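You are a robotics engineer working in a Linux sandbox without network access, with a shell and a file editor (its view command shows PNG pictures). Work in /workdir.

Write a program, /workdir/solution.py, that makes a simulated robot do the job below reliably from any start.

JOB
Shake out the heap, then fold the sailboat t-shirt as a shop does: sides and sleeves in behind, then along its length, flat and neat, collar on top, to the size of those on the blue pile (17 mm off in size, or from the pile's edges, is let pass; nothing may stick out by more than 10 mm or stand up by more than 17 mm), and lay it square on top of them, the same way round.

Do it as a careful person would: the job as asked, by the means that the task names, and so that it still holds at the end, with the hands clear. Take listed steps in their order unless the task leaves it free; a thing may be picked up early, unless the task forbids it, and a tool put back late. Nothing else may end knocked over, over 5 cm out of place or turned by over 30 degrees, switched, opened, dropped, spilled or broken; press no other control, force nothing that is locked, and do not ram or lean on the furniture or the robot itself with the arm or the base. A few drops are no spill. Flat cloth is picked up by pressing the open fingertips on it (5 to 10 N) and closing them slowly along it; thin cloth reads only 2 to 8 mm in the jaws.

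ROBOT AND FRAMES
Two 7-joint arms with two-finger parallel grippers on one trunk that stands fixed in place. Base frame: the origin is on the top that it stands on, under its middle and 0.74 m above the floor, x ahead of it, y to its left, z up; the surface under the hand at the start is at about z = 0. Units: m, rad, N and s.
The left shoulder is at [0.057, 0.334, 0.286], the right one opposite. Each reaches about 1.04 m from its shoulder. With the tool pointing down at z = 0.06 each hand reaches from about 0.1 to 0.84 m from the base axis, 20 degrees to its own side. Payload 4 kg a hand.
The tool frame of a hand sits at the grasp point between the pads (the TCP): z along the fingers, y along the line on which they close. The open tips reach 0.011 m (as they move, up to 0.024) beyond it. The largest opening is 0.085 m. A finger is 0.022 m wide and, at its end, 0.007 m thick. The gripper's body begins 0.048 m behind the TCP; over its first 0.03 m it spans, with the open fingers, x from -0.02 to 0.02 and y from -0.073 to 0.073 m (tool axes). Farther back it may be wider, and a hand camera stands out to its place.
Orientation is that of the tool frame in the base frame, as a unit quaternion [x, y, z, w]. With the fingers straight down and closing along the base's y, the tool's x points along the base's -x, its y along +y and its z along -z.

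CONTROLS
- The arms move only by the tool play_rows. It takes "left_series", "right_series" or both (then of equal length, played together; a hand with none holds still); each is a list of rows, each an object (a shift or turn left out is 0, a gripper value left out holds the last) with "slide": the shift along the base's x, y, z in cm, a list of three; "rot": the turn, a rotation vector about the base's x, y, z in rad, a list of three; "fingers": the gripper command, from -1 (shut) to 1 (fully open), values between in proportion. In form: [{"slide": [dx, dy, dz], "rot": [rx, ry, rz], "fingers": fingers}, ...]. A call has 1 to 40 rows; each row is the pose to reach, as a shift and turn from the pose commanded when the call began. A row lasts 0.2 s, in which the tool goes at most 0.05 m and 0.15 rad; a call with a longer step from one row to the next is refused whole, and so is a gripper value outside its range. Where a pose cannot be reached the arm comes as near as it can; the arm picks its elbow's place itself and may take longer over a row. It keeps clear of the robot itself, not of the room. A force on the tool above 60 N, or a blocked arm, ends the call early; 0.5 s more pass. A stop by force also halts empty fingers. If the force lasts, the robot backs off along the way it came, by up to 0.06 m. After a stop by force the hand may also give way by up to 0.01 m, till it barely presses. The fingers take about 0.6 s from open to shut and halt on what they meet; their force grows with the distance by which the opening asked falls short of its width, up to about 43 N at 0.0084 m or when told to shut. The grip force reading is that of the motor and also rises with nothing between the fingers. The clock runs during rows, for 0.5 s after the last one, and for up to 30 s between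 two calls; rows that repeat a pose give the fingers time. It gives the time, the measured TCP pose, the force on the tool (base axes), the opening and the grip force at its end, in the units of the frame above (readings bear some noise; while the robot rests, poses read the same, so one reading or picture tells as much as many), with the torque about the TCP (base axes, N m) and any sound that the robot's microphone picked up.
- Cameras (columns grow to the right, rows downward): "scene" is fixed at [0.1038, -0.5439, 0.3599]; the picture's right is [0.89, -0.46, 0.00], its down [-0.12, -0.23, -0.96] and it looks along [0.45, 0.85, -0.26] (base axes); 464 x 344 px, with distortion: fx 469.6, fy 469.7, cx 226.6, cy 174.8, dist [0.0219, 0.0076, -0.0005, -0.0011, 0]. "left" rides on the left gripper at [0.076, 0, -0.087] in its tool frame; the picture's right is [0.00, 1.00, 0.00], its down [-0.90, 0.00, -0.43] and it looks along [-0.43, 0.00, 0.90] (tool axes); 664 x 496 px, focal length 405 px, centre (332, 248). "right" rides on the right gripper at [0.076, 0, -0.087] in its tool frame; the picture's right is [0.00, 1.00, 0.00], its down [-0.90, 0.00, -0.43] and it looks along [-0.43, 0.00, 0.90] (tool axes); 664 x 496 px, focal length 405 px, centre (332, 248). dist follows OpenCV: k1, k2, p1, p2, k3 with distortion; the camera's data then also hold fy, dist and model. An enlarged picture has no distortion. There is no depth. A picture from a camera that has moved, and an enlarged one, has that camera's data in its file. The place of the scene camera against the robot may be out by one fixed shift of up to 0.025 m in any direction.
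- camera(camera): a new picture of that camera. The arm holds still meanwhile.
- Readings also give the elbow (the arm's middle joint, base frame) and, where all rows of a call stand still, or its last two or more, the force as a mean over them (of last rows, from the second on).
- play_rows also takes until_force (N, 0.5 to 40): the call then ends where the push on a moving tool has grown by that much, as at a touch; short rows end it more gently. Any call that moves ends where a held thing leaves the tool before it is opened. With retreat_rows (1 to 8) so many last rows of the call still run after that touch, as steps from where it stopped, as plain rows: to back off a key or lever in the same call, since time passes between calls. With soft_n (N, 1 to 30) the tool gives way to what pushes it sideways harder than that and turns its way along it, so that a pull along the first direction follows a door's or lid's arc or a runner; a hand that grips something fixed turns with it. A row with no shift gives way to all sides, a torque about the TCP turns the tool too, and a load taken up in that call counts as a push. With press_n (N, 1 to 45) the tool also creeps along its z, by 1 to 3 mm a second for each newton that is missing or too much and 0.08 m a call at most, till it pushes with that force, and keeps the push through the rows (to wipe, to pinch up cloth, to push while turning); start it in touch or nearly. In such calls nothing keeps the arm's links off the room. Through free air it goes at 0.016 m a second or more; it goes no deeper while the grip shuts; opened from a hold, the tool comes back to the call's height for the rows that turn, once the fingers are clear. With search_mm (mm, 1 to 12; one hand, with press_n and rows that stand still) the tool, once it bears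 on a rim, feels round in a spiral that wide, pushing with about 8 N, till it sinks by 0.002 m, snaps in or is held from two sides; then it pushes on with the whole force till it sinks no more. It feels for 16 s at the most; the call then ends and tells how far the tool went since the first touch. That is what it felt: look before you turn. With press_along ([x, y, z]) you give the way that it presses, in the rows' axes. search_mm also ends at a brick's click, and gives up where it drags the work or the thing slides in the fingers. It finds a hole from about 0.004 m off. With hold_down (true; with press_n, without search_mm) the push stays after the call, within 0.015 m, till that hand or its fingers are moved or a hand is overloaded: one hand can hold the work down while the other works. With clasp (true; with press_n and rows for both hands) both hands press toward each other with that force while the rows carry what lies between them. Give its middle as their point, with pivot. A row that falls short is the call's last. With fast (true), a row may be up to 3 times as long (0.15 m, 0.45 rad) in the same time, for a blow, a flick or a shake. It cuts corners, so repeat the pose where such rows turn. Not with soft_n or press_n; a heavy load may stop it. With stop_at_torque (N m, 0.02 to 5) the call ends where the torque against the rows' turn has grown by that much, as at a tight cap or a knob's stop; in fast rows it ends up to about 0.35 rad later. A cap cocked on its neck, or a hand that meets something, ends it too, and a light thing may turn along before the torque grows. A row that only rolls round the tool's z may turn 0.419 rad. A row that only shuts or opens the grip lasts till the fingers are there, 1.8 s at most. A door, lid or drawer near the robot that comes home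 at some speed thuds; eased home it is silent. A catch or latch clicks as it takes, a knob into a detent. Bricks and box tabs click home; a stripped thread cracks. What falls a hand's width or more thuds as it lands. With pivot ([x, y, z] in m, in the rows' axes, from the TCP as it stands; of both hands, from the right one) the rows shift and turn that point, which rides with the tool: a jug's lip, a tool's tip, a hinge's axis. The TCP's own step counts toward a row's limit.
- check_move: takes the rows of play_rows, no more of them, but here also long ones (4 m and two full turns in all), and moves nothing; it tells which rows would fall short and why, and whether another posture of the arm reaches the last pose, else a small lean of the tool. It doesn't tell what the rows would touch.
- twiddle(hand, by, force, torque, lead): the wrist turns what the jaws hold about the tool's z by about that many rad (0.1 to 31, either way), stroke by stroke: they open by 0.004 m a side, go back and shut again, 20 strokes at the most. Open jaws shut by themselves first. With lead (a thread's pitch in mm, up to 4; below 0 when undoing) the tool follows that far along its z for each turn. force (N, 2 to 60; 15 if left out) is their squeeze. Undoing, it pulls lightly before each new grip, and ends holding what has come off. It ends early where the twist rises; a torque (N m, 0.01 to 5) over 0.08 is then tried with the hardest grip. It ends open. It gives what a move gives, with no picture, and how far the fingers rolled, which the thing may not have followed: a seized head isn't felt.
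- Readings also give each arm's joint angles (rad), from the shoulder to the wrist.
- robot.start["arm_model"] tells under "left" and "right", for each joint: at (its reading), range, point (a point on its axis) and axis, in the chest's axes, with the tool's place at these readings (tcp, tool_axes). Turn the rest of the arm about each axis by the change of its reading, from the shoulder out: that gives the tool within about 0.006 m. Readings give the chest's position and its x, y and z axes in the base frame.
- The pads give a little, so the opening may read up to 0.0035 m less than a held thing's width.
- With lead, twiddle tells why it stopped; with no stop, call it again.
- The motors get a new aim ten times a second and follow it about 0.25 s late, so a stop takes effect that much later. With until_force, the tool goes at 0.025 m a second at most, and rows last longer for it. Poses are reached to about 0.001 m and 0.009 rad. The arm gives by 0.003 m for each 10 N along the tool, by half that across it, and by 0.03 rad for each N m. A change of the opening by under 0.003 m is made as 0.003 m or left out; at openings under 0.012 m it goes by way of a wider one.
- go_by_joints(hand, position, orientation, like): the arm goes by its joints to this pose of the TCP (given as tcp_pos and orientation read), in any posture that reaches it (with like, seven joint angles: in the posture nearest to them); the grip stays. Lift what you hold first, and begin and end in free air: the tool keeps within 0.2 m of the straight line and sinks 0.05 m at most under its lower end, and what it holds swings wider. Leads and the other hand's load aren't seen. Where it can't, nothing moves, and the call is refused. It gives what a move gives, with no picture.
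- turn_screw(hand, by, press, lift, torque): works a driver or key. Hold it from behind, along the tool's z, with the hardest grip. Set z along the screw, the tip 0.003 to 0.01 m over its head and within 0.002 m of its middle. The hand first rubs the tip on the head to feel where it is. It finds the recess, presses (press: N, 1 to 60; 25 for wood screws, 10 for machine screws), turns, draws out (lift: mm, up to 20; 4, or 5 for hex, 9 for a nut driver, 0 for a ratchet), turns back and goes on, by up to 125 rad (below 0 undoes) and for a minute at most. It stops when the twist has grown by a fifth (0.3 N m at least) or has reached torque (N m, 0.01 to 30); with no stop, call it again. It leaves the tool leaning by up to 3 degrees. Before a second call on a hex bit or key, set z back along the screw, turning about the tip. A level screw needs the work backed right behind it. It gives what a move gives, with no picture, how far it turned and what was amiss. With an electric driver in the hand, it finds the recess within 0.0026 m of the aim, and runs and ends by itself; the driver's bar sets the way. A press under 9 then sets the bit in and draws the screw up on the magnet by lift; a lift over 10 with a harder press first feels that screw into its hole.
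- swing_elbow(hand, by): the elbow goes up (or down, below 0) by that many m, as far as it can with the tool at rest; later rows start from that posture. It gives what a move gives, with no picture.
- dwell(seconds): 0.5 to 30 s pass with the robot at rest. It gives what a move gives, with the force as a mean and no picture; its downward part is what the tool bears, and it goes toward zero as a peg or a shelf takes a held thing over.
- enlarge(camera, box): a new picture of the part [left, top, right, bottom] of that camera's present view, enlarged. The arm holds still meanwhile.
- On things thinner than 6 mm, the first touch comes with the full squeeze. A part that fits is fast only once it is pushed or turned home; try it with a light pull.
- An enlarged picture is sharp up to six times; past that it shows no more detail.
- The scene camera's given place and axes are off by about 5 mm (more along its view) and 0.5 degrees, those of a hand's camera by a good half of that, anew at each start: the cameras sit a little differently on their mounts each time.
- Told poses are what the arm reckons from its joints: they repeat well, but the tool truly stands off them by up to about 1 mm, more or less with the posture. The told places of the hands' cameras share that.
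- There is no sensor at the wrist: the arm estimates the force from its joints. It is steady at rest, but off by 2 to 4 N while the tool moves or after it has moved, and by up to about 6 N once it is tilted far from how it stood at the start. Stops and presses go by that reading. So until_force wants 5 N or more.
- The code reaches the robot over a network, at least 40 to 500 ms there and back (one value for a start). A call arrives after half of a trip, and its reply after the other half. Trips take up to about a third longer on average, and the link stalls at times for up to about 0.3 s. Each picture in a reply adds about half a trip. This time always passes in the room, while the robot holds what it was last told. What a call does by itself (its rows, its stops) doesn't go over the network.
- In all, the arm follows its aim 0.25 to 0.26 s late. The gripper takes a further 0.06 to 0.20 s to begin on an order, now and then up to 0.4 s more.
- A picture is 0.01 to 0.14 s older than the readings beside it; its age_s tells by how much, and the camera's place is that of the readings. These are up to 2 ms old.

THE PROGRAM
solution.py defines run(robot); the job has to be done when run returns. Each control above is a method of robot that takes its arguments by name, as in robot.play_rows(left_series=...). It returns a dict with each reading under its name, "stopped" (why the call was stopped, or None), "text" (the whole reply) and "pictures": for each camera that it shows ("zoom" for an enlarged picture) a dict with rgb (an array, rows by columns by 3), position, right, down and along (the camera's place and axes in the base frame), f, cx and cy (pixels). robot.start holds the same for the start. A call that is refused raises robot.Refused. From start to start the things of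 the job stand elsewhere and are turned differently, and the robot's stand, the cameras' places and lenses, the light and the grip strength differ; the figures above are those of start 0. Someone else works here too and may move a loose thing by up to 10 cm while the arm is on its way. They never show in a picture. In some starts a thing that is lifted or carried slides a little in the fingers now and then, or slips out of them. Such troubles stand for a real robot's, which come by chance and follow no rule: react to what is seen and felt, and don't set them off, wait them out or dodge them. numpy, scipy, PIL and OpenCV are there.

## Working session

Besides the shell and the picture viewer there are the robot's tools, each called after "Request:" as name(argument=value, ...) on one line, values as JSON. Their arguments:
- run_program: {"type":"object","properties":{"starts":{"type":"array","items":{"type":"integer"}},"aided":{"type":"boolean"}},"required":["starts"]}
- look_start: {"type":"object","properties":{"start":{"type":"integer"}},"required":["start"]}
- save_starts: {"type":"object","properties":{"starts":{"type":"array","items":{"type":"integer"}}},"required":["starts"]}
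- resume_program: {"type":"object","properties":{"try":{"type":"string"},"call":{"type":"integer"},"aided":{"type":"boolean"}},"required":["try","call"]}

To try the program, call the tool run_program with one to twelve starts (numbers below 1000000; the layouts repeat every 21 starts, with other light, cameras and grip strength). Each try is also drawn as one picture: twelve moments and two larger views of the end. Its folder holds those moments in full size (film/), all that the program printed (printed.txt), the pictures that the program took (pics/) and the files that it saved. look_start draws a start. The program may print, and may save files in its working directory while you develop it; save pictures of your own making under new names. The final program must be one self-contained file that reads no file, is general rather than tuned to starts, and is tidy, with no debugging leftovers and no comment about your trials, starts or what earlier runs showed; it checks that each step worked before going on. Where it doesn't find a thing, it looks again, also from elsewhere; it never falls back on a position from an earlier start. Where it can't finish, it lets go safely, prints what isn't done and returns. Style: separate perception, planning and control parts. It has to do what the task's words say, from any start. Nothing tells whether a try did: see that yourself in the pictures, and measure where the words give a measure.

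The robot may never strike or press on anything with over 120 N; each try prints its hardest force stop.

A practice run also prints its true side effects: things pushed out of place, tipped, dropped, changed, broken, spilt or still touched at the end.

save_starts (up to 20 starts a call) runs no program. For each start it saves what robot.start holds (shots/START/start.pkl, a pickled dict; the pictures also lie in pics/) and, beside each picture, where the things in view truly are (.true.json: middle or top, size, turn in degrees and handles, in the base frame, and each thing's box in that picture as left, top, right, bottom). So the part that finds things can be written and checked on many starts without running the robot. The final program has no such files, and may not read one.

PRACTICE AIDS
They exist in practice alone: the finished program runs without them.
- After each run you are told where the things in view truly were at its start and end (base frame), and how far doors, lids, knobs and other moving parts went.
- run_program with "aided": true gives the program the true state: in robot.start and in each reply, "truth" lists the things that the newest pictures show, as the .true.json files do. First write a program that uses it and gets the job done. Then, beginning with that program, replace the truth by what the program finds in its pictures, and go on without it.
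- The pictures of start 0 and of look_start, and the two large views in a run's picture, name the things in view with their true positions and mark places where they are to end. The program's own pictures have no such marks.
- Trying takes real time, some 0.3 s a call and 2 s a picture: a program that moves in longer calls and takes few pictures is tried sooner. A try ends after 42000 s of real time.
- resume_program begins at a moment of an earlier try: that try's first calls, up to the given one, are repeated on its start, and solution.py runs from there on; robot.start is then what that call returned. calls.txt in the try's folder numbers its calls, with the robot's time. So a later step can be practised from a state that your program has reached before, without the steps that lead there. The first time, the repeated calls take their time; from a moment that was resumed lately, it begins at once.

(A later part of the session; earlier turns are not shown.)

```bash
cd /workdir; cat src/f_job.py; cat dev/exp12.py
```

```text
# ----------------------------------------------------------------------------
# The job
# ----------------------------------------------------------------------------

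SIDE_OUT, SIDE_IN = 0.019, 0.028  # how far a folded side may lie outside and inside its line
TOLERANCE = 0.017
FOLD_TRIES = 2


def flat_area(body):
    """The outline within which the shirt lies when it is spread."""
    return on_shirt(body, *mirrored(np.array([[0.19, -0.025], [0.275, 0.28], [0.2, 0.39], [0.06, 0.47]])).T)


def square_round(points, margin):
    """The corners of a rectangle that holds the points with a margin."""
    centre, sides, degrees = cv2.minAreaRect(points.astype(np.float32))
    return Box(centre, np.radians(degrees), sides[1], sides[0]).corners(margin)


def sight_points(outline, z=0.0):
    return np.pad(dense(outline, 0.12), ((0, 0), (0, 1)), constant_values=z)


class Job:
    def __init__(self, robot):
        self.space = Space()
        self.arms = Arms(robot, self.space)
        self.table = self.site = self.cloth = self.doubted = self.home = None
        self.way_back = []
        self.stacked = False
        self.lowest = 0.14

    def survey(self):
        """Finds the table, and returns views of all of it."""
        arms = self.arms
        sides = dict(zip(HANDS, (1, -1)))
        near = {hand: pose([0.40, 0.17 * side], 0.43, 0.0) for hand, side in sides.items()}
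        far = {hand: pose([0.46, 0.17 * side], 0.44, -side * (np.pi - 0.15), [-0.2, 0.0]) for hand, side in sides.items()}
        views = []
        for station in (near, far):
            arms.travel(station, FULL_OPENING, 0.2)
            views += [arms.picture(hand) for hand in HANDS]
        arms.wood = arms.wood or {hand: view.wood_colour() for hand, view in zip(HANDS, views)}
        if any(colour is None for colour in arms.wood.values()):
            raise Failure("the table was not found")
        for hand, view in zip(HANDS * 2, views):
            view.balance(arms.wood[hand])
        self.table = self.space.table = self.table or Table(views)
        return views

    def find_pile(self, views=()):
        """Measures the pile from above: where the views show it, else where it was, else wherever it is found."""
        for attempt in range(4):
            top = max((pile_top(view, 0.03)[0] for view in views), key=area_of, default=None)
            if top is None:
                outline = self.space.pile.corners(0.04)
            elif area_of(top) > 0.008:
                outline = square_round(outline_of(top), 0.045 + 0.02 * attempt)
            else:
                views = self.survey()
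                continue
            views = self.arms.look_twice(sight_points(outline, 0.03), 0.38 + 0.03 * attempt, self.lowest)
            pile = fit_pile(views)
            if pile is not None:
                self.space.pile = pile
                return
        raise Failure("the pile was not found")

    def whereabouts(self, cloths):
        """An outline round the shirt as it was seen; the whole table is searched if it was not."""
        if not any(cloth.found for cloth in cloths):
            cloths = [Cloth(view, self.table, self.space.pile) for view in self.survey()]
        cloth = max(cloths, key=lambda cloth: (cloth.found and cloth.whole, cloth.area))
        if not cloth.found:
            raise Failure("the shirt was not found")
        return square_round(cloth.outline, 0.03 if cloth.whole else 0.07)

    def see(self, outline, height=0.48, z=0.004, pair=False):
        """Looks at the shirt where it should lie, and again wherever that does not show all of it."""
        for _ in range(3):
            views = self.arms.look(sight_points(outline), height, pair, self.lowest)
            cloths = [Cloth(view, self.table, self.space.pile, z) for view in views]
            if all(cloth.whole for cloth in cloths):
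                break
            outline = self.whereabouts(cloths)
        if not cloths[0].found:
            raise Failure("the shirt was not found")
        self.cloth = cloths[0]
        return cloths

    def approach(self, steps):
        """Brings the open hands above the grips of the best of the steps; gives it, its move, grips and pinch.

        A way on which the arms fall short in mid-air is taken only if there is no other.
        """
        def hover(step, move, grips):
            pinch = {hand: step.pinch(grip, move[hand][0]) for hand, grip in grips.items()}
            self.arms.make_ready({hand: np.vstack([raised(touching(*grip, step.opening), 0.045), move[hand]])
                                  for hand, grip in pinch.items()}, step.opening, self.lowest)
            return step, move, grips, pinch

        makeshifts = []
        for way in ways_to_do(self.space, list(steps)):
            with contextlib.suppress(Blocked):
                ready = hover(*way)
                short = self.arms.shortfalls(way[1])
                if not short.any():
                    return ready
                if not short[0] and not short[-2]:
                    makeshifts.append((short.mean(), way))
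        if not makeshifts:
            raise Blocked("the arms cannot make the move")
        return hover(*min(makeshifts, key=lambda makeshift: makeshift[0])[1])

    def has_moved(self, grips):
        """Whether the hands, above their grips, see the cloth elsewhere than it was, and no new look has ruled that out."""
        if self.doubted and self.cloth.lies_like(self.doubted):
            return False
        changes = np.array([self.cloth.changes(self.arms.picture(hand).balance(self.arms.wood[hand]), grip.place)
                            for hand, grip in grips.items()])
        self.doubted = self.cloth if changes[:, 0].max() > 0.5 or changes[:, 1].min() > 0.7 else None
        return self.doubted is not None

    def perform(self, steps):
        """Pinches the cloth, follows the paths of the best of the steps and lets go; gives that step if it was done."""
        step, move, grips, pinch = self.approach(steps)
        if self.has_moved(grips):
            return None
        holding = {hand: path[:-1] for hand, path in move.items()}
        try:
            self.arms.touch(pinch, step.opening)
            if step.thickness is None:
                self.arms.draw(holding, step.pace)
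                return step
            done = self.arms.pinch(pinch, step.opening, step.thickness) and self.arms.carry(holding, step.pace, step.shake)
        except Blocked as trouble:
            self.back_off(trouble)
            return None
        self.arms.release(move, 0.028 if done and not step.shake else 0.04)
        return step if done else None

    def back_off(self, trouble):
        """Lets go after a move was blocked, and keeps more room from then on."""
        print(f"Backing off: {trouble}.")
        self.arms.let_go()
        self.space.margin = min(self.space.margin + 0.01, 0.04)

    def insist(self, steps, outline, height, z):
        """Performs one of the steps that a function plans; where that fails, looks and plans again with a deeper grip."""
        for deeper in (0.0, 0.005, 0.01):
            if self.perform(steps(deeper)):
                return
            self.see(outline, height, z)
        raise Failure("the cloth could not be picked up")

    def shake_out(self, outline):
        """Takes the heap by its far ends, where the sleeves tend to lie, and shakes it out; gives how it then lies."""
        self.lowest = 0.14
        for _ in range(4):
            heap = footprint(self.see(outline, 0.42, pair=True))
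            step = self.perform(shake_outs(self.space, end_grips(self.space, heap, far_ends(heap)), self.site, 0.195, 0.30))
            if step:
                return shaken_lie(step)
            outline = square_round(self.cloth.outline, 0.05)
        raise Failure("the heap could not be picked up")

    def open_out(self, lie):
        """Hangs the shirt from the corners of one end, so that the folds in the rest fall open; gives how it then lies."""
        self.lowest = 0.14
        grips = end_grips(self.space, self.cloth.mask, rear_corners(self.cloth, lie.way), lie.ground)
        half = np.linalg.norm(grips[0].place - grips[1].place) / 2
        step = self.perform(shake_outs(self.space, grips, self.site, half, 0.36))
        return shaken_lie(step) if step else lie

    def spread(self, lie):
        """Lays the shirt out by its hem until it lies flat on its front, and gives its body."""
        for _ in range(8):
            cloth, = self.see(lie.outline, z=lie.ground + (0.012 if lie.ground else 0.004))
            hem = find_hem(cloth)
            if hem is None:
                lie = self.open_out(lie)
                continue
            self.lowest = 0.08
            corners, up = hem
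            body = fit_body(cloth, bearing(up))
            in_place = np.abs(body.corners() - self.site.corners()).max() < 0.06
            if in_place and not cloth.face_up and lies_flat(cloth, body):
                return body
            try:
                if self.perform(hem_lay(corners, up if cloth.face_up else -up, self.site, skews) for skews in SKEWS):
                    lie = Lie(flat_area(self.site), -self.site.up)
            except Blocked:
                lie = self.open_out(Lie(lie.outline, -up))
        raise Failure("the shirt would not lie flat")

    def fold_side(self, body, side, line, sleeve_z, area, height):
        """Folds one side and its sleeve in over the back, and brings in whatever then still sticks out."""
        self.insist(lambda deeper: side_folds(side_holds(self.cloth, body, side, deeper), body, side, line, sleeve_z),
                    flat_area(body), 0.48, 0.004)
        for tucks_left in (2, 1, 0):
            self.see(area, height, 0.008)
            least, tip, excess = side_edge(self.cloth, body, side, line[1])
            if least < line.mean() - SIDE_IN:
                break
            if excess < SIDE_OUT:
                return
            if tucks_left:
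                self.perform(tucks(self.cloth, tip, excess, side * body.right))
        raise Misfolded("a side is not folded in", Lie(area, side * body.right))

    def slide(self, body, folded):
        """Where the second side is cramped, draws the shirt away from it; gives the body as it then lies."""
        distance, before = slide_distance(self.space, body, folded), self.cloth
        if not distance:
            return body
        self.perform(slides(body, folded, distance))
        self.see(flat_area(body), 0.48, 0.008)
        return moved_body(body, before, self.cloth)

    def fold_sides(self, body):
        """Folds both sides in, and gives the strip that is left."""
        pile, side = self.space.pile, easier_side(self.space, body)
        self.fold_side(body, side, fold_line(pile), 0.016, flat_area(body), 0.48)
        body = self.slide(body, side)
        line = second_fold_line(self.cloth, body, side, pile)
        self.fold_side(body, -side, line, 0.022, Box(body.centre, body.angle, 0.26, 0.48).corners(), 0.4)
        return fit_box(self.cloth.mask, body.angle)

    def fold_length(self, strip):
        """Folds the hem up to the shoulders, and gives the packet, which lies on its front."""
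        self.insist(lambda deeper: length_folds(hem_holds(self.cloth, strip, deeper), strip, deeper),
                    strip.corners(0.04), 0.4, 0.008)
        self.find_pile()
        area = Box(strip.at(0.0, 0.105), strip.angle, 0.27, 0.32).corners()
        self.see(area, 0.34, 0.012)
        packet, pile = fit_box(self.cloth.mask, strip.angle), self.space.pile
        if max(abs(packet.length - pile.length), abs(packet.width - pile.width)) > 0.03:
            raise Misfolded("the shirt is not folded to the size of the pile", Lie(area, -strip.up))
        return packet

    def inspect(self):
        pile = self.space.pile
        return Stack(self.arms.look_twice(sight_points(pile.corners(0.04), pile.height), 0.36, self.lowest), self.table, pile)

    def stack(self, packet):
        """Lays the packet on the pile, collar on top, and pats down what stands up."""
        def steps(angle, deeper, ground=0.0):
            box = fit_box(self.cloth.mask, angle)
            box.height = ground
            return stackings(fold_holds(self.cloth, box, deeper), box, pile, self.cloth.face_up)

        pile = self.space.pile
        self.lowest = pile.height + 0.08
        self.insist(lambda deeper: steps(packet.angle, deeper), packet.corners(0.045), 0.34, 0.012)
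        stack = self.inspect()
        for deeper, limit in ((0.0, 0.015), (0.005, 0.018)):
            if stack.lies_off(limit) and stack.cloth.face_up:
                self.cloth = stack.cloth
                with contextlib.suppress(Blocked):
                    self.perform(steps(pile.angle, deeper, pile.height + 0.005))
                stack = self.inspect()
        for least in (0.008, 0.01):
            if stack.bumps(least):
                move = self.space.fit(pats(stack.bumps(least), stack.top + 0.005))[0][1]
                with contextlib.suppress(Blocked):
                    self.arms.make_ready(move, 0.02, self.lowest)
                    self.arms.pat(move)
                stack = self.inspect()
        self.stacked = True
        text = "the shirt is on the pile, but " + " and ".join(stack.faults(TOLERANCE))
        if stack.faults(TOLERANCE + 0.002):
            raise Misfolded(text, Lie(pile.corners(0.05), -pile.up, pile.height + 0.005))
        if stack.faults(TOLERANCE):
            raise Failure(text)

    def push_pile(self, goal):
        """Pushes the pile towards a place, along the one of its axes that leads nearest to it."""
        pile = self.space.pile
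        shift = max((axis * (axis @ (goal - pile.centre)) for axis in (self.home.right, self.home.up)), key=np.linalg.norm)
        for _, move in pushes(self.space, shift)[:5]:
            with contextlib.suppress(Blocked):
                self.arms.make_ready(move, FULL_OPENING, max(self.lowest, pile.height + 0.05))
                if not self.arms.shortfalls(move).any():
                    break
        else:
            raise Blocked("the arms cannot push the pile")
        try:
            self.arms.follow({hand: path[1:] for hand, path in move.items()}, 0.02, regardless=True)
        except Blocked as trouble:
            self.back_off(trouble)
        self.space.pile = pile.shifted(shift)

    def make_room(self, heap):
        """Chooses where to fold; where the pile leaves too little room, it is pushed aside for the time being."""
        self.home = self.space.pile
        for shift in choose_route(self.space, heap):
            self.way_back.insert(0, self.space.pile.centre)
            self.push_pile(self.space.pile.centre + shift)
            self.find_pile()
        self.site = choose_site(self.space)[1]

    def find_stack(self):
        """Measures where the pile is from the shirt that lies on it."""
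        pile = self.space.pile
        view, = self.arms.look(sight_points(pile.corners(0.05), pile.height), 0.4, False, self.lowest)
        cloth = Cloth(view, self.table, self.home, self.home.height + 0.017)
        if not cloth.whole:
            raise Failure("the shirt was not seen on the pile")
        box = fit_box(cloth.mask, pile.angle)
        self.space.pile = Box(box.centre, box.angle, pile.width, pile.length, pile.height)

    def put_pile_back(self):
        """Pushes the pile back the way it came, if it was pushed aside."""
        if self.stacked:
            self.space.pile = copy.copy(self.space.pile)
            self.space.pile.height += STACKED
        for goal in self.way_back + self.way_back[-1:] * 2:
            if np.linalg.norm(goal - self.space.pile.centre) > 0.025:
                self.push_pile(goal)
                if self.stacked:
                    self.find_stack()
                else:
                    self.find_pile()
        if self.way_back and np.linalg.norm(self.home.centre - self.space.pile.centre) > 0.04:
            raise Failure("the pile is not back in its place")

    def fold_and_stack(self):
        views = self.survey()
        self.find_pile(views)
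        cloths = [Cloth(view, self.table, self.space.pile) for view in views]
        outline = self.whereabouts(cloths)
        heap = footprint(cloths)
        self.make_room(outline_of(heap) if heap.any() else dense(outline))
        lie = self.shake_out(outline)
        for tries_left in range(FOLD_TRIES - 1, -1, -1):
            self.stacked = False
            try:
                return self.stack(self.fold_length(self.fold_sides(self.spread(lie))))
            except Misfolded as trouble:
                if not tries_left:
                    raise
                print(f"Starting again: {trouble}.")
                lie = trouble.lie


def run(robot):
    job, undone = Job(robot), []
    for part in (job.fold_and_stack, job.put_pile_back):
        try:
            part()
        except (Failure, robot.Refused) as trouble:
            job.arms.let_go()
            undone.append(str(trouble))
    print(f"Not done: {'; '.join(undone)}." if undone else "The shirt lies folded on the pile.")
from xp import *
import sol
class X(Job):
    def see(s,*a,**k):
        o=Job.see(s,*a,**k); c=o[0]; print('SEEN',s.r.n,c.whole,round(c.area,4),c.face_up); return o
    def find_pile(s,*a):
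        Job.find_pile(s,*a); p=s.space.pile
        print('PILE',s.r.n,p.centre,round(p.angle,3),*np.round([p.width,p.length,p.height],4))
        if not os.path.exists('table.pkl') and s.mock is None: pickle.dump((s.table,s.arms.wood),open('table.pkl','wb'))
    def approach(s,steps):
        o=Job.approach(s,steps); st,move,grips,_=o
        print('PLAN',s.r.n,round(st.drawback,1),{h:(p[0],p[-2],round(np.abs(p[:,4:]).max(),2)) for h,p in move.items()}); return o
    def has_moved(s,grips):
        o=Job.has_moved(s,grips)
        if o: print('MOVED')
        return o
    def perform(s,steps):
        o=Job.perform(s,steps); print('DID',bool(o),s.r.n,time.strftime('%X')); return o
    def open_out(s,lie):
        print('OPEN',lie.way,lie.ground); return Job.open_out(s,lie)
    def spread(s,o):
        print('SITE',s.site.centre,s.site.angle); b=Job.spread(s,o); print('BODY',s.site.local(b.centre),wrap(b.angle-s.site.angle),b.width,b.length); s.body=b; return b
    def slide(s,b,side):
        o=Job.slide(s,b,side); print('SLID',side,b.local(o.centre),round(o.angle-b.angle,3),s.cloth.reaches(o,side,np.linspace(-0.19,0.15,7))); s.body=o; return o
    def fold_sides(s,b):
        o=Job.fold_sides(s,b); b=s.body; print('STRIP',b.local(o.centre),wrap(o.angle-b.angle),o.width,o.length,[s.cloth.reaches(b,q,np.linspace(-0.19,0.15,7)) for q in(1,-1)]); return o
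    def fold_length(s,st):
        try: return Job.fold_length(s,st)
        finally:
            o=fit_box(s.cloth.mask,st.angle); print('PACKET',st.local(o.centre),wrap(o.angle-st.angle),o.width,o.length)
    def make_room(s,heap):
        t=time.time(); Job.make_room(s,heap); print('ROOM',len(s.way_back),s.home.local(s.space.pile.centre),'heap',len(heap),round(time.time()-t))
    def push_pile(s,goal):
        print('PUSH',s.r.n,s.home.local(s.space.pile.centre),s.home.local(goal)); Job.push_pile(s,goal)
    def find_stack(s):
        Job.find_stack(s); print('FOUND',s.r.n,s.home.local(s.space.pile.centre),round(wrap(s.space.pile.angle-s.home.angle),3))
    def inspect(s):
        o=Job.inspect(s); print('STACK',s.r.n,o.overhang,round(o.top,3),round(o.rise.max(),3),o.faults(0.017)); s.r.camera(camera='scene'); return o
def spy(name,show):
    f=getattr(sol,name)
    def g(*a): o=f(*a); show(o,*a); return o
    setattr(sol,name,g)
def run(robot,mock=None):
    if mock is None: sys.stdout=open('log.txt','w',buffering=1)
    n=mock if mock is not None else int(os.getcwd().split('start')[-1])
    import variants; v=variants.V.get(n,{}); print('V',n,v,time.strftime('%X'))
    r=logger.Logged(robot); r._shirt={}
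    for k,x in v.items():
        if k.isupper(): assert hasattr(sol,k); setattr(sol,k,x)
    X.r=r; X.v=v; X.mock=mock; sol.Job=X
    spy('lies_flat',lambda o,c,b:print('FLAT',o,round(b.width,3),round(b.length,3),np.array([c.edge(b.at(x,0.0),b.up)-b.length/2 for x in(-0.11,0.11)]),[c.reaches(b,q,(0.0,0.06,0.12)) for q in(1,-1)]))
    spy('tucks',lambda o,c,tip,e,out:print('TUCK',tip,e))
    spy('second_fold_line',lambda o,*a:print('LINE',o))
    spy('slide_distance',lambda o,*a:print('SLIDE',o))
    spy('side_edge',lambda o,c,b,side,h:print('EDGE',side,round(o[0],3),round(o[2],3),c.reaches(b,side,np.linspace(-0.19,0.15,7))))
    hold=Arms.pinch
    grip=lambda a,hs:' '.join(f"{a.jaws(h)*1000:.1f}/{a.reply[h+'_gripper_force']:.0f}" for h in hs)
    def pinch(a,g,*o): ok=hold(a,g,*o); print('JAWS',grip(a,g)); return ok
    Arms.pinch=pinch
    rel=Arms.release
    def release(a,*x): print('HELD',grip(a,HANDS)); rel(a,*x)
    Arms.release=release
    variants.patch(sol,X,v)
    try: sol.run(r)
    except variants.Enough: print('ENOUGH')
    print('done',time.strftime('%X'))
```

```bash
cd /workdir/dev; ./py v16.py 024 469 473 480 479 465 470
```

```text
(no output)
```

View /workdir/view/a.png

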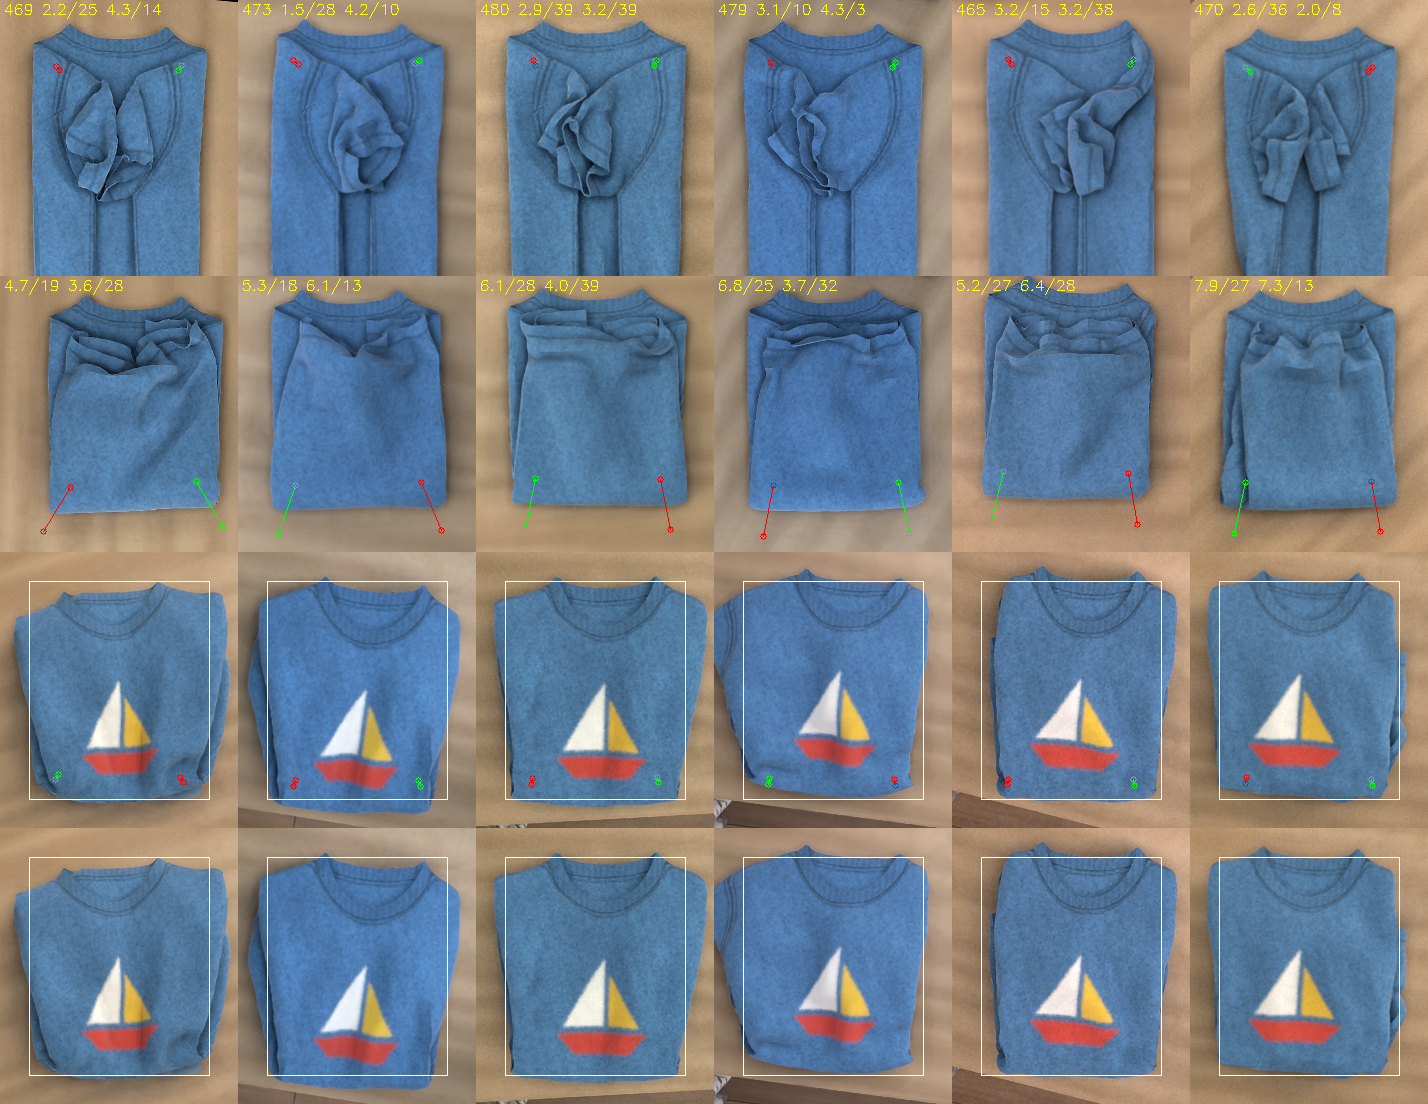

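```bash
cd /workdir/dev; ./py v16.py 024 475 501 468 474 495
```

```text
(no output)
```

View /workdir/view/a.png

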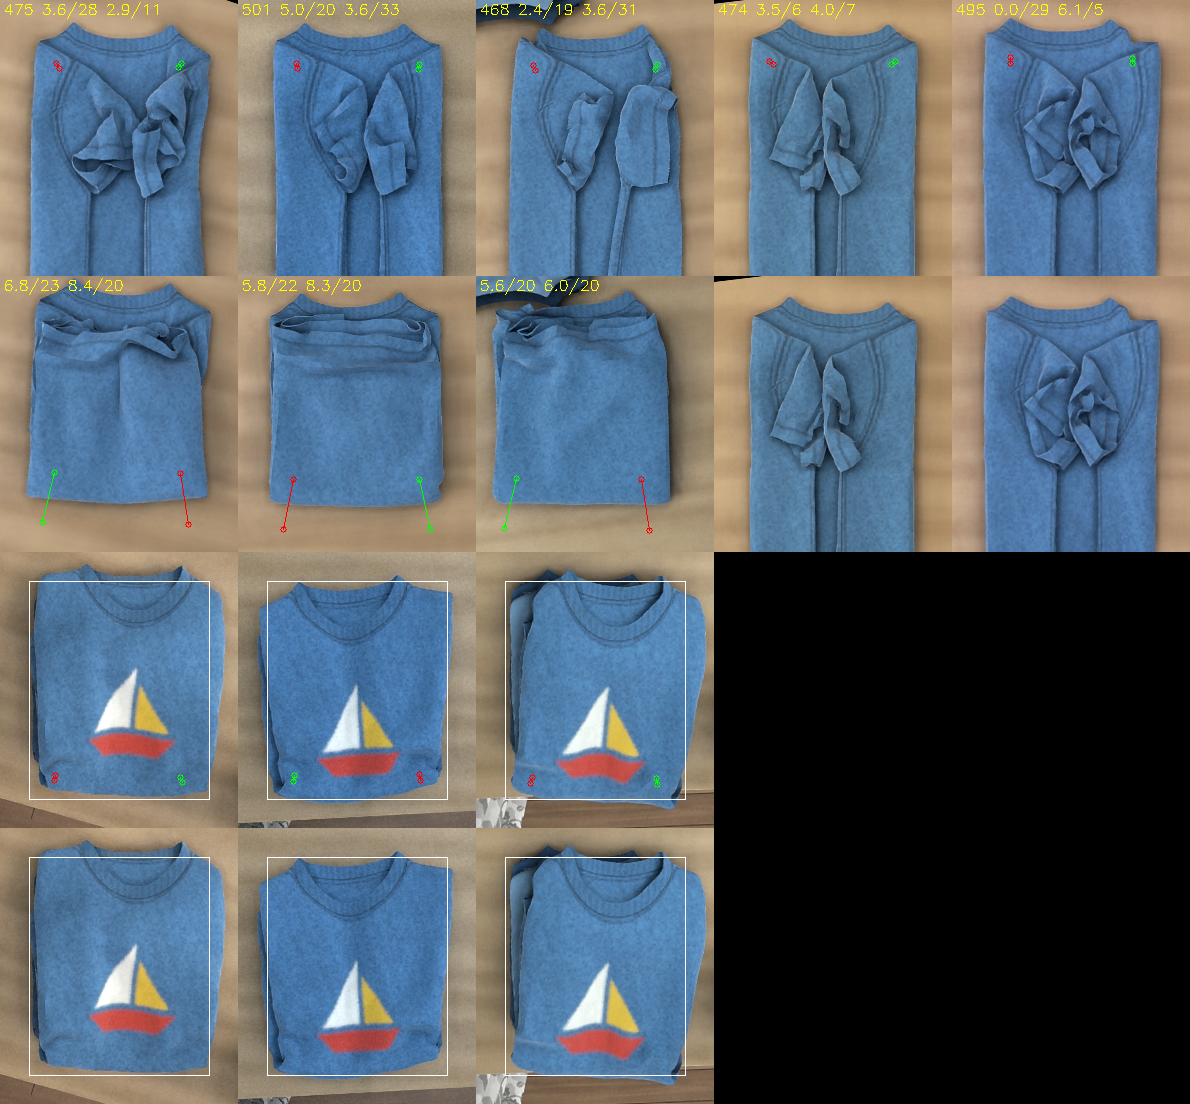

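```bash
cd /workdir; cat src/d_plan.py
```

```text
# ----------------------------------------------------------------------------
# Planning: the steps
#
# Places on the shirt are (x, y): from its middle line, and up from its hem.
# ----------------------------------------------------------------------------

BODY_OUTLINE = np.array([[0.161, 0.0], [0.158, 0.25], [0.16, 0.37], [0.125, 0.398], [0.052, 0.437]])
SLEEVE_OUTLINE = np.array([[0.2, 0.25], [0.232, 0.32], [0.19, 0.365]])
ON_TABLE, LAID = 0.004, 0.012
LEVEL = np.zeros(2)
INSET = 0.024
SKEWS = sorted(itertools.product((0.0, 0.7, -0.7, 1.5), repeat=2), key=lambda skews: np.abs(skews).sum())
FOLD_LINE = np.array([-0.015, -0.007])  # against the pile's side, at hem and chest: the chest is to cover the rest
SKEW_TAKES = 0.008  # how much farther in the fold comes for each radian that the sleeve's grip is skewed
SLEEVE_BELOW_COLLAR = 0.127
# Grips for want of room: skew towards the collar, shift inwards, shift towards the collar, and drawback.
HEM_GRIPS = [(0.0, 0.0, 0.0, 0.0), (-0.6, 0.0, 0.0, 1.8), (0.6, 0.0, 0.0, 5.0), (-0.6, 0.0, 0.025, 6.0), (0.0, 0.0, 0.045, 14.0)]
SLEEVE_GRIPS = [(0.0, 0.0, 0.0, 0.0), (0.6, 0.0, 0.0, 1.8), (-0.6, 0.0, 0.018, 4.0), (0.6, 0.02, 0.0, 12.0),
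                (-0.6, 0.02, 0.018, 14.0), (0.6, 0.04, 0.0, 25.0), (-0.6, 0.04, 0.018, 27.0)]
HEM_X, HEM_INSET = 0.064, 0.028
HEM_SHORT = 0.044  # from the collar's tips to where the fingertips leave the hem
LENGTH_GRIPS = [(0.35, 0.0), (0.6, 1.0), (0.1, 2.0), (0.85, 6.0)]  # skew and drawback
PACKET_X, PACKET_INSET = 0.066, 0.026
# Grips at the fold: skew, limit to the sideways lean, share of the usual lean, and drawback.
PACKET_GRIPS = [(0.2, 0.15, 1, 0), (0.37, 0.15, 1, 2), (0.55, 0.15, 1, 6), (0.2, 0.4, 1, 7), (0.2, 0.15, 0.4, 9), (0.45, 0.4, 1, 12)]
PACKET_LEAN, PILE_LEAN, PACKET_END_LEAN = 0.3, 0.08, 0.4  # on the pile, the outer finger has to pass over its edge
PACKET_HANG, BRINK_HEIGHT, PACKET_RELEASE = 0.21, 0.1, 0.018  # over the pile: on the way, at its collar end, and at last
PACKET_BEYOND = 0.009  # what the pinch takes off the packet's length until it is let go


class Lie:
    """An outline round the shirt, the way that leads from the end to open it by, and the height of what it lies on."""

    def __init__(self, outline, way, ground=0.0):
        self.outline, self.way, self.ground = outline, way, ground


class Grip:
    """A pinch across the cloth's edge: where the fingers meet, and the direction that leads off the cloth."""

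    def __init__(self, place, outward, lean=0.0, ground=0.0):
        self.place, self.outward = place, outward
        self.pose = pose(place, ground + ON_TABLE, bearing(outward) + np.pi / 2, lean * outward)


class Step:
    """What the hands do from first touch to lifting off again; Space.fit decides which hand takes which path.

    A step with a shake has it at that knot of its paths, and its fingers close from both sides.
    Otherwise the inner finger stays where it is and the outer one comes to it, so the hand sweeps inwards.
    The pinch may lean sideways by side_lean, and has to catch cloth of at least that thickness;
    with none, the fingertips only press on the cloth and draw it along.
    """

    def __init__(self, grips, paths, opening, pace, shake=None, drawback=0.0, side_lean=0.6, thickness=0.0007):
        self.grips, self.opening, self.pace, self.shake, self.drawback = grips, opening, pace, shake, drawback
        self.side_lean, self.thickness = side_lean, thickness
        self.sweep = 0.05 if shake else 0.5
        self.paths = [np.vstack([path, raised(path[-1], 0.05)]) for path in paths]
        for grip, path in zip(grips, self.paths):
            path[0, :2] += self.sweep * opening * grip.outward

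    def pinch(self, grip, start):
        """The pose in which a hand that starts as given has shut, and its shift for each metre that the jaws are open."""
        lean = abs(start[4:] @ grip.outward)
        return np.r_[grip.place, start[2:]], np.r_[self.sweep * np.cos(lean) * grip.outward, np.sin(lean) / 2, 0, 0, 0]


def ranked(space, steps, wanted=1, limit=np.inf):
    """The best ways, below a limit, to do one of the steps: cost, step, move and each hand's grip."""
    found, known = [], {}
    for step in sorted(steps, key=lambda step: step.drawback):
        bound = found[wanted - 1][0] if len(found) >= wanted else limit
        if step.drawback > bound - 1:
            break
        fits = space.but(side_lean=step.side_lean).fit(step.paths, wanted, bound - step.drawback, known)
        found += [(cost + step.drawback, step, move, {hand: step.grips[k] for hand, k in order.items()})
                  for cost, move, order in fits]
        found.sort(key=lambda option: option[0])
    return found[:wanted]


def least_cost(space, steps, limit):
    return min([limit] + [option[0] for option in ranked(space, steps, 1, limit)])


def ways_to_do(space, steps):
    """The ways to try in turn: the best ones, then those that keep more room."""
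    for margin in (space.margin, space.margin + EXTRA_MARGIN):
        options = ranked(space.but(margin=margin), steps, 4)
        yield from (option[1:] for option in options if option[0] < options[0][0] + 20 and not space.is_risky(option[2]))


def on_shirt(body, x, y):
    return body.at(x, y - body.length / 2)


def carry_over(grips, stations, half, final_turns, lift):
    """Two paths that lift two grips and take them side by side through stations (middle, z, lean) of one direction.

    The first grip ends on the left of that direction; the fingers end closing along it, but for
    final_turns. The first station is knot 8.
    """
    first_middle, first_z, first_lean = stations[0]
    direction = unit(stations[-1][0] - first_middle)
    middle, span = (grips[0].place + grips[1].place) / 2, grips[0].place - grips[1].place
    turn = wrap(bearing(left_of(direction)) - bearing(span))
    paths = []
    for side, grip, final_turn in zip((1, -1), grips, final_turns):
        heading = grip.pose[3]
        change = turn + wrap(2 * (bearing(direction) + np.pi / 2 + final_turn - heading - turn)) / 2
        knots = [grip.pose, pose(grip.place, lift, heading, grip.pose[4:] / 2)]
        for share in np.arange(1, 7) / 7:
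            apart = np.linalg.norm(span) / 2 * (1 - share) + half * share
            place = middle + share * (first_middle - middle) + side * apart * along(bearing(span) + share * turn)
            lean = share * first_lean + max(0.0, 0.5 - share) * grip.pose[4:]
            knots.append(pose(place, lift + (first_z - lift) * share ** 0.5, heading + share * change, lean))
        knots += [pose(place + side * half * left_of(direction), z, heading + change, lean) for place, z, lean in stations]
        paths.append(np.array(knots))
    return paths


def lay_down(grips, half, end, direction, drop, opening, skews=(0.0, 0.0)):
    """Hangs the shirt from two grips, shakes it, and lays it down on a slope that ends at end."""
    run = drop + 0.02
    stations = [(end - 0.62 * run * direction, drop + 0.03, LEVEL)]
    stations += [(end - share * run * direction, LAID + share * (drop - LAID), LEVEL) for share in np.linspace(1, 0, 5)]
    paths = carry_over(grips, stations, half, skews, grips[0].pose[2] + 0.076)
    return Step(grips, paths, opening, 0.045, shake=8, drawback=3 * np.abs(skews).sum())


def hem_lay(corners, print_way, site, skews=(0.0, 0.0)):
    """Takes the shirt by the corners of its hem, so that the print faces print_way, and lays it face down on a site."""
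    corners = sorted(corners, key=lambda corner: -corner @ left_of(print_way))
    across = unit(corners[0] - corners[1])
    grips = [Grip(corner, rotated(left_of(across), skew)) for corner, skew in zip(corners, skews)]
    return lay_down(grips, 0.153, on_shirt(site, 0.0, 0.026), -site.up, 0.44, 0.04, skews)


def fold_over(grip, end, end_z, direction):
    """A path that goes up and down at about 45 degrees, so that the flap does not pull at the rest."""
    share = np.linspace(0, 1, 7)
    start_z, span = grip.pose[2], end - grip.place
    z = start_z + share * (end_z - start_z) + 0.88 * np.linalg.norm(span) * np.minimum(share, 1 - share)
    leans = np.outer(np.clip(1.25 * share, 0, 1), 0.4 * direction - grip.pose[4:]) + grip.pose[4:]
    skew = wrap(bearing(grip.outward) - bearing(-direction))
    return np.column_stack([grip.place + np.outer(share, span), z, grip.pose[3] - 2 * skew * share, leans])


def side_holds(cloth, body, side, deeper):
    """Where to take a side of the shirt: at the corner of the hem, and at the sleeve."""
    out, inset = side * body.right, INSET + deeper
    hem = cloth.inside_edge(on_shirt(body, side * 0.13, 0.06), -body.up, 0.013)
    reach = min(side * body.local(cloth.inside_edge(hem - 0.03 * out, out, 0.0))[0], body.width / 2)
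    sleeve = cloth.inside_edge(on_shirt(body, 0.0, body.length - SLEEVE_BELOW_COLLAR), out, inset)
    return body.at(side * (reach - inset), body.local(hem)[1]), sleeve


def fold_line(pile):
    """How far from the middle line a side is to be folded, at the hem and at the chest."""
    return pile.width / 2 + FOLD_LINE


def second_fold_line(cloth, body, folded, pile):
    """The same for the second side, so that it makes up for most of what the folded one lies off."""
    found = [np.median(cloth.reaches(body, folded, y + np.linspace(-0.03, 0.03, 7))) for y in (-0.16, 0.1)]
    return fold_line(pile) + np.clip(0.7 * (fold_line(pile) - found), -0.012, 0.012)


def side_folds(holds, body, side, line, sleeve_z=0.018):
    """Ways to fold one side in over the back."""
    def variants(hold, choices, half, end_z, skew_takes):
        for skew, inwards, upwards, drawback in choices:
            grip = Grip(hold - inwards * side * body.right + upwards * body.up, rotated(side * body.right, side * skew))
            x, y = body.local(grip.place)
            end = body.at(2 * side * (half + skew_takes * abs(skew)) - x, y)
            yield grip, fold_over(grip, end, end_z, -side * body.right), drawback

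    for pair in itertools.product(variants(holds[0], HEM_GRIPS, line[0], LAID, 0.0),
                                  variants(holds[1], SLEEVE_GRIPS, line[1], sleeve_z, SKEW_TAKES)):
        grips, paths, drawbacks = zip(*pair)
        yield Step(grips, paths, 0.036, 0.025, drawback=sum(drawbacks))


def slides(body, side, distance):
    """Ways to draw the shirt over the table towards its folded side, with the fingertips pressed on that side."""
    for skews in itertools.product((0.0, 0.8, -0.8, 1.57), repeat=2):
        grips = [Grip(on_shirt(body, side * 0.05, y), rotated(side * body.right, skew)) for y, skew in zip((0.05, 0.34), skews)]
        shift = np.r_[side * distance * body.right, 0, 0, 0, 0]
        yield Step(grips, [np.array([grip.pose, grip.pose + shift]) for grip in grips], 0.024, 0.01,
                   drawback=0.3 * np.abs(skews).sum(), thickness=None)


def tucks(cloth, tip, excess, outward):
    """Ways to bring in a tip that sticks out of a folded side by excess."""
    for skew in (0.0, 0.6, -0.6):
        grip = Grip(spot_near(cloth.mask, tip, 0.02), rotated(outward, skew))
        end = grip.place - max(2 * (excess - 0.02), excess + 0.01) * outward
        yield Step([grip], [fold_over(grip, end, 0.018, -outward)], 0.036, 0.02, drawback=3 * abs(skew))


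def hem_holds(cloth, strip, deeper):
    """Where to take the hem when both sides are folded in."""
    right, left = (cloth.reaches(strip, side, [0.05 - strip.length / 2])[0] for side in (1, -1))
    middle = (right - left) / 2
    hem = np.median([cloth.edge(strip.at(middle + x, 0.0), -strip.up) for x in (-0.065, -0.05, -0.035, 0.035, 0.05, 0.065)])
    return strip.at(middle + np.array([HEM_X, -HEM_X]), np.full(2, HEM_INSET + deeper - hem))


def length_folds(holds, strip, deeper=0.0):
    """Ways to fold the hem up to the shoulders."""
    for skew, drawback in LENGTH_GRIPS:
        grips = [Grip(place, rotated(-strip.up, side * skew), 0.1) for place, side in zip(holds, (1, -1))]
        ends = strip.at(np.array([HEM_X, -HEM_X]), np.full(2, strip.length / 2 - HEM_SHORT - deeper))
        paths = [fold_over(grip, end, 0.018, strip.up) for grip, end in zip(grips, ends)]
        yield Step(grips, paths, HEM_INSET + 0.02, 0.03, drawback=drawback)


def fold_holds(cloth, packet, deeper):
    """Where to take the folded shirt: at the fold."""
    return [cloth.inside_edge(packet.at(side * PACKET_X, 0.0), -packet.up, PACKET_INSET + deeper) for side in (1, -1)]


def way_down(far):
    """How the hands lay the hanging packet on the pile: distances past its collar end, and heights over it."""
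    share = np.linspace(0, 1, 6)
    angles = (1 - share) * np.pi / 2 + share * PACKET_RELEASE / far
    radii = (1 - share) * BRINK_HEIGHT + share * far
    return np.r_[BRINK_HEIGHT - PACKET_HANG, radii * np.cos(angles)], np.r_[PACKET_HANG, radii * np.sin(angles)]


def stackings(holds, packet, pile, face_up=False):
    """Ways to hang the packet from its fold and lay it on the pile, print upwards, from the pile's collar end on."""
    sides, holds = ((1, -1), holds) if face_up else ((-1, 1), holds[::-1])
    brink = pile.at(0.0, pile.length / 2)
    x, y = packet.local(np.array(holds)).T
    ends = pile.at(sides[0] * x, (y + y.mean()) / 2 - PACKET_BEYOND)
    distances, heights = way_down((brink - ends.mean(0)) @ pile.up)
    for skew, side_lean, lean, drawback in PACKET_GRIPS:
        grips = [Grip(place, rotated(-packet.up, side * skew), PILE_LEAN if packet.height else lean * PACKET_LEAN, packet.height)
                 for place, side in zip(holds, sides)]
        tilts = np.outer(np.linspace(0.3, 1, len(heights)), -lean * PACKET_END_LEAN * pile.up)
        stations = list(zip(brink - np.outer(distances, pile.up), pile.height + heights, tilts))
        paths = carry_over(grips, stations, PACKET_X, (skew, -skew), PACKET_HANG)
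        for path, end in zip(paths, ends):
            path[2:, :2] += np.outer(np.minimum(np.arange(1, len(path) - 1) / 7, 1), end - path[-1, :2])
        yield Step(grips, paths, PACKET_INSET + 0.028, 0.03, drawback=drawback, side_lean=side_lean, thickness=0.002)


# ----------------------------------------------------------------------------
# Planning: where on the table to work
# ----------------------------------------------------------------------------

def dense(polygon, spacing=0.04):
    return np.concatenate([np.linspace(a, b, int(np.linalg.norm(b - a) / spacing) + 2)[:-1]
                           for a, b in zip(polygon, np.roll(polygon, -1, 0))])


def mirrored(half):
    return np.vstack([half, (half * [-1, 1])[::-1]])


# Outlines round the flat shirt's middle, each with the clearance it wants and the cost of each metre lacking.
FLAT_SHIRT = [(dense(mirrored(BODY_OUTLINE)) - [0.0, SHIRT_LENGTH / 2], 0.025, 600),
              (mirrored(SLEEVE_OUTLINE) - [0.0, SHIRT_LENGTH / 2], 0.015, 300)]
ROOMY = 32.0  # a site that costs no more is good enough
SLIDE_DRAWBACK = 7.0
STACKED = 0.036  # what the folded shirt adds to the pile's height


def clearance(space, xy):
    """How far points on the table are from its edges, the walls, the pile and the robot."""
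    posts = (np.linalg.norm(xy[..., None, :] - POSTS[:, :2], axis=-1) - POSTS[:, 2]).min(-1)
    return np.min([space.pile.distance(xy) - 0.011, space.table.inside(xy), space.from_walls(xy) - 0.01,
                   posts - 0.02, xy[..., 0] - 0.08], axis=0)


def clear_places(space, shapes, angle, most):
    """A few places, well apart, for the origin of shapes (points, clearance wanted, weight), each with its cost."""
    grid = np.mgrid[0.1:0.85:0.01, -0.6:0.6:0.01].reshape(2, -1).T
    grid = grid[clearance(space, grid) > 0.08]
    frame, cost = Box(LEVEL, angle, 0, 0), np.linalg.norm(grid - HANDY_PLACE, axis=1)
    for points, wanted, weight in shapes:
        cost += weight * np.clip(wanted - clearance(space, grid[:, None] + frame.at(*points.T)).min(1), 0, None)
    places = []
    for k in np.argsort(cost):
        if len(places) == most or cost[k] > cost.min() + 6:
            break
        if all(np.linalg.norm(grid[k] - place) > 0.03 for _, place in places):
            places.append((cost[k], grid[k]))
    return places


def side_task(body, side, pile):
    """The steps to choose from for folding in a side of a shirt that is yet to be seen."""
    return side_folds(on_shirt(body, side * np.array([0.137, 0.19]), np.array([0.013, 0.315])), body, side, fold_line(pile))


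def last_tasks(body, pile):
    """The same for folding it along its length, and for taking it to the pile."""
    packet = Box(body.at(0.0, (body.length - pile.length) / 2), body.angle, pile.width, pile.length)
    return [length_folds([on_shirt(body, side * HEM_X, HEM_INSET) for side in (1, -1)], body),
            stackings([packet.at(side * PACKET_X, PACKET_INSET - pile.length / 2) for side in (1, -1)], packet, pile)]


def site_tasks(body, pile):
    """The same for all that is done on a site, from laying the shirt on it."""
    lay = hem_lay([on_shirt(body, side * 0.153, 0.008) for side in (1, -1)], -body.up, body)
    lay.paths = [path[lay.shake:] for path in lay.paths]
    length_fold, stacking = last_tasks(body, pile)
    return [[lay], length_fold, side_task(body, 1, pile), side_task(body, -1, pile), stacking]


def effort(space, tasks, limit=np.inf):
    """How awkward the tasks are for the arms; the count stops at limit."""
    total = 0.0
    for steps in tasks:
        if total < limit:
            total += least_cost(space.but(margin=SITE_MARGIN), steps, limit - total)
    return total


def choose_site(space, least=np.inf, degrees=10, places=4):
    """The cost and the Box of the best place to fold the shirt; no Box if none costs less than least."""
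    sites = [(cost, Box(place, angle, SHIRT_WIDTH, SHIRT_LENGTH)) for angle in np.radians(np.arange(0, 360, degrees))
             for cost, place in clear_places(space, FLAT_SHIRT, angle, places)]
    best = None
    for cost, site in sorted(sites, key=lambda item: item[0]):
        if cost + 8 > least:
            break
        cost += effort(space, site_tasks(site, space.pile), least - cost)
        if cost < least - 0.01:
            least, best = cost, site
    return least, best


def easier_side(space, body):
    return min((-1, 1), key=lambda side: effort(space, [side_task(body, side, space.pile)]))


def slide_distance(space, body, folded):
    """How far to draw the shirt towards its folded side, to give the hands room for the rest."""
    def cost(distance):
        there = body.shifted(folded * distance * body.right)
        tasks = [side_task(there, -folded, space.pile), *last_tasks(there, space.pile)]
        cramped = max(0.0, 0.02 - clearance(space, on_shirt(there, folded * 0.095, np.linspace(0.05, 0.4, 8))).min())
        if distance:
            return SLIDE_DRAWBACK + 600 * cramped + effort(space, [slides(body, folded, distance), *tasks])
        return effort(space, tasks)

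    return min((0.0, 0.04, 0.07, 0.1), key=cost)


def pushes(space, shift):
    """Ways to push the pile along one of its axes with one open hand, the best first: cost and move."""
    way = unit(shift)
    touch = space.pile.centre - (np.max((space.pile.corners() - space.pile.centre) @ way) + 0.008) * way
    high, low = space.pile.height + 0.045, -0.005
    places = [(touch - 0.03 * way, high), (touch - 0.03 * way, low), (touch + shift / 2, low), (touch + shift, low),
              (touch + shift - 0.02 * way, low), (touch + shift - 0.02 * way, high)]
    options = []
    for hand, lean in itertools.product(HANDS, (0.3, 0.15, 0.0, 0.5)):
        paths = np.array([[pose(place, z, bearing(way) + halves * np.pi, -lean * way) for place, z in places]
                          for halves in range(-2, 3)])
        room = np.minimum(space.room(hand, paths[:, :2].reshape(-1, 6))[0].reshape(-1, 2).min(1),
                          space.but(pile=None).room(hand, paths[:, 2:].reshape(-1, 6))[0].reshape(-1, 4).min(1))
        path, room = paths[room.argmax()], room.max()
        if room > -0.02:
            room = min(room, space.aside(hand, path)[1] - ARM_ROOM)
        options.append((shortage(room) + 200 * max(0.0, 0.025 - room) + 8 * abs(lean - 0.3), {hand: path}))
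    return sorted(options, key=lambda option: option[0])


def detours(space, heap):
    """Routes of one or two pushes that take the pile aside, past the heap, and later bring it back: cost and shifts."""
    home, steps = space.pile, np.arange(-6, 7) * 0.05
    legs = {}

    def leg_cost(start, shift):
        pile, moved, way = home.shifted(start), home.shifted(start + shift), unit(shift)
        overhang = max(0.0, -space.table.inside(moved.corners()).min())
        if (overhang > 0.05 or space.from_walls(moved.corners()).min() < 0.03 or moved.distance(heap).min() < 0.01
                or (moved.distance(POSTS[:, :2]) - POSTS[:, 2]).min() < 0.025):
            return np.inf
        on_heap = pile.shifted(-0.05 * way).distance(heap).min() < 0
        moved.height += STACKED
        return (2 + 10 * np.linalg.norm(shift) + 100 * overhang + 4 * on_heap
                + pushes(space.but(pile=pile), shift)[0][0] + pushes(space.but(pile=moved), -shift)[0][0])

    for first, second in ((home.right, home.up), (home.up, home.right)):
        for a in steps[steps != 0]:
            cost = leg_cost(LEVEL, a * first)
            for b in steps if cost < 25 else ():
                route = [a * first, b * second] if b else [a * first]
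                key = tuple(np.round(sum(route), 3))
                total = cost + (leg_cost(*route) if b else 0.0)
                if total < legs.get(key, (30,))[0]:
                    legs[key] = total, route
    return list(legs.values())


def choose_route(space, heap):
    """The pushes that make room by taking the pile aside; none if there is room enough."""
    least, route = choose_site(space)[0], []
    for cost, shifts in sorted(detours(space, heap), key=lambda detour: detour[0]) if least > ROOMY else ():
        total, site = choose_site(space.but(pile=space.pile.shifted(sum(shifts))), least - cost, 20, 3)
        if site:
            least, route = cost + total, shifts
    return route


def end_grips(space, mask, ends, ground=0.0):
    """Grips just inside two ends or corners of the cloth; first the slimmer one."""
    cloth = points_of(mask)
    ends = sorted(ends, key=lambda end: np.sum(np.linalg.norm(cloth - end, axis=1) < 0.05))
    across, lifts = left_of(unit(ends[1] - ends[0])), []
    for skews in SKEWS:
        grips = [Grip(spot_near(mask, end, 0.018), rotated(across, skew), ground=ground) for end, skew in zip(ends, skews)]
        paths = [np.array([grip.pose, raised(grip.pose, 0.08)]) for grip in grips]
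        lifts.append(Step(grips, paths, 0.0, 0.0, drawback=2 * np.abs(skews).sum()))
    return ranked(space, lifts)[0][1].grips


def shake_outs(space, grips, site, half, drop):
    """Ways to shake the shirt out and lay it down, so that its trailing edge can then be taken to the site."""
    shapes = [(dense(mirrored(np.array([[0.18, 0.03 - drop], [0.17, -0.08], [0.22, -0.04], [0.22, 0.02]]))), 0.025, 500)]
    now = bearing(grips[0].place - grips[1].place) - np.pi / 2
    for turn in np.radians(np.arange(-150, 151, 15)):
        way = along(now + turn)
        for cost, end in clear_places(space, shapes, now + turn, 3):
            step = lay_down(grips, half, end, way, drop, 0.055)
            following = hem_lay([end - (drop - 0.065) * way + side * 0.15 * left_of(way) for side in (1, -1)], -way, site)
            step.drawback = cost + 0.3 * abs(turn) + least_cost(space, [following], 60)
            yield step


def shaken_lie(step):
    """How the shirt lies after it has been shaken out."""
    left, right = (path[-1, :2] for path in step.paths)
    way = -left_of(unit(left - right))
    return Lie(Box((left + right) / 2 - 0.12 * way, bearing(way), 0.46, 0.36).corners(), way)


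def pats(places, height):
    """Paths that bring the fingertips down on one or two places."""
    heading = bearing(places[-1] - places[0])
    return [np.array([pose(place, height + rise, heading) for rise in (0.04, 0.0)]) for place in places]
```

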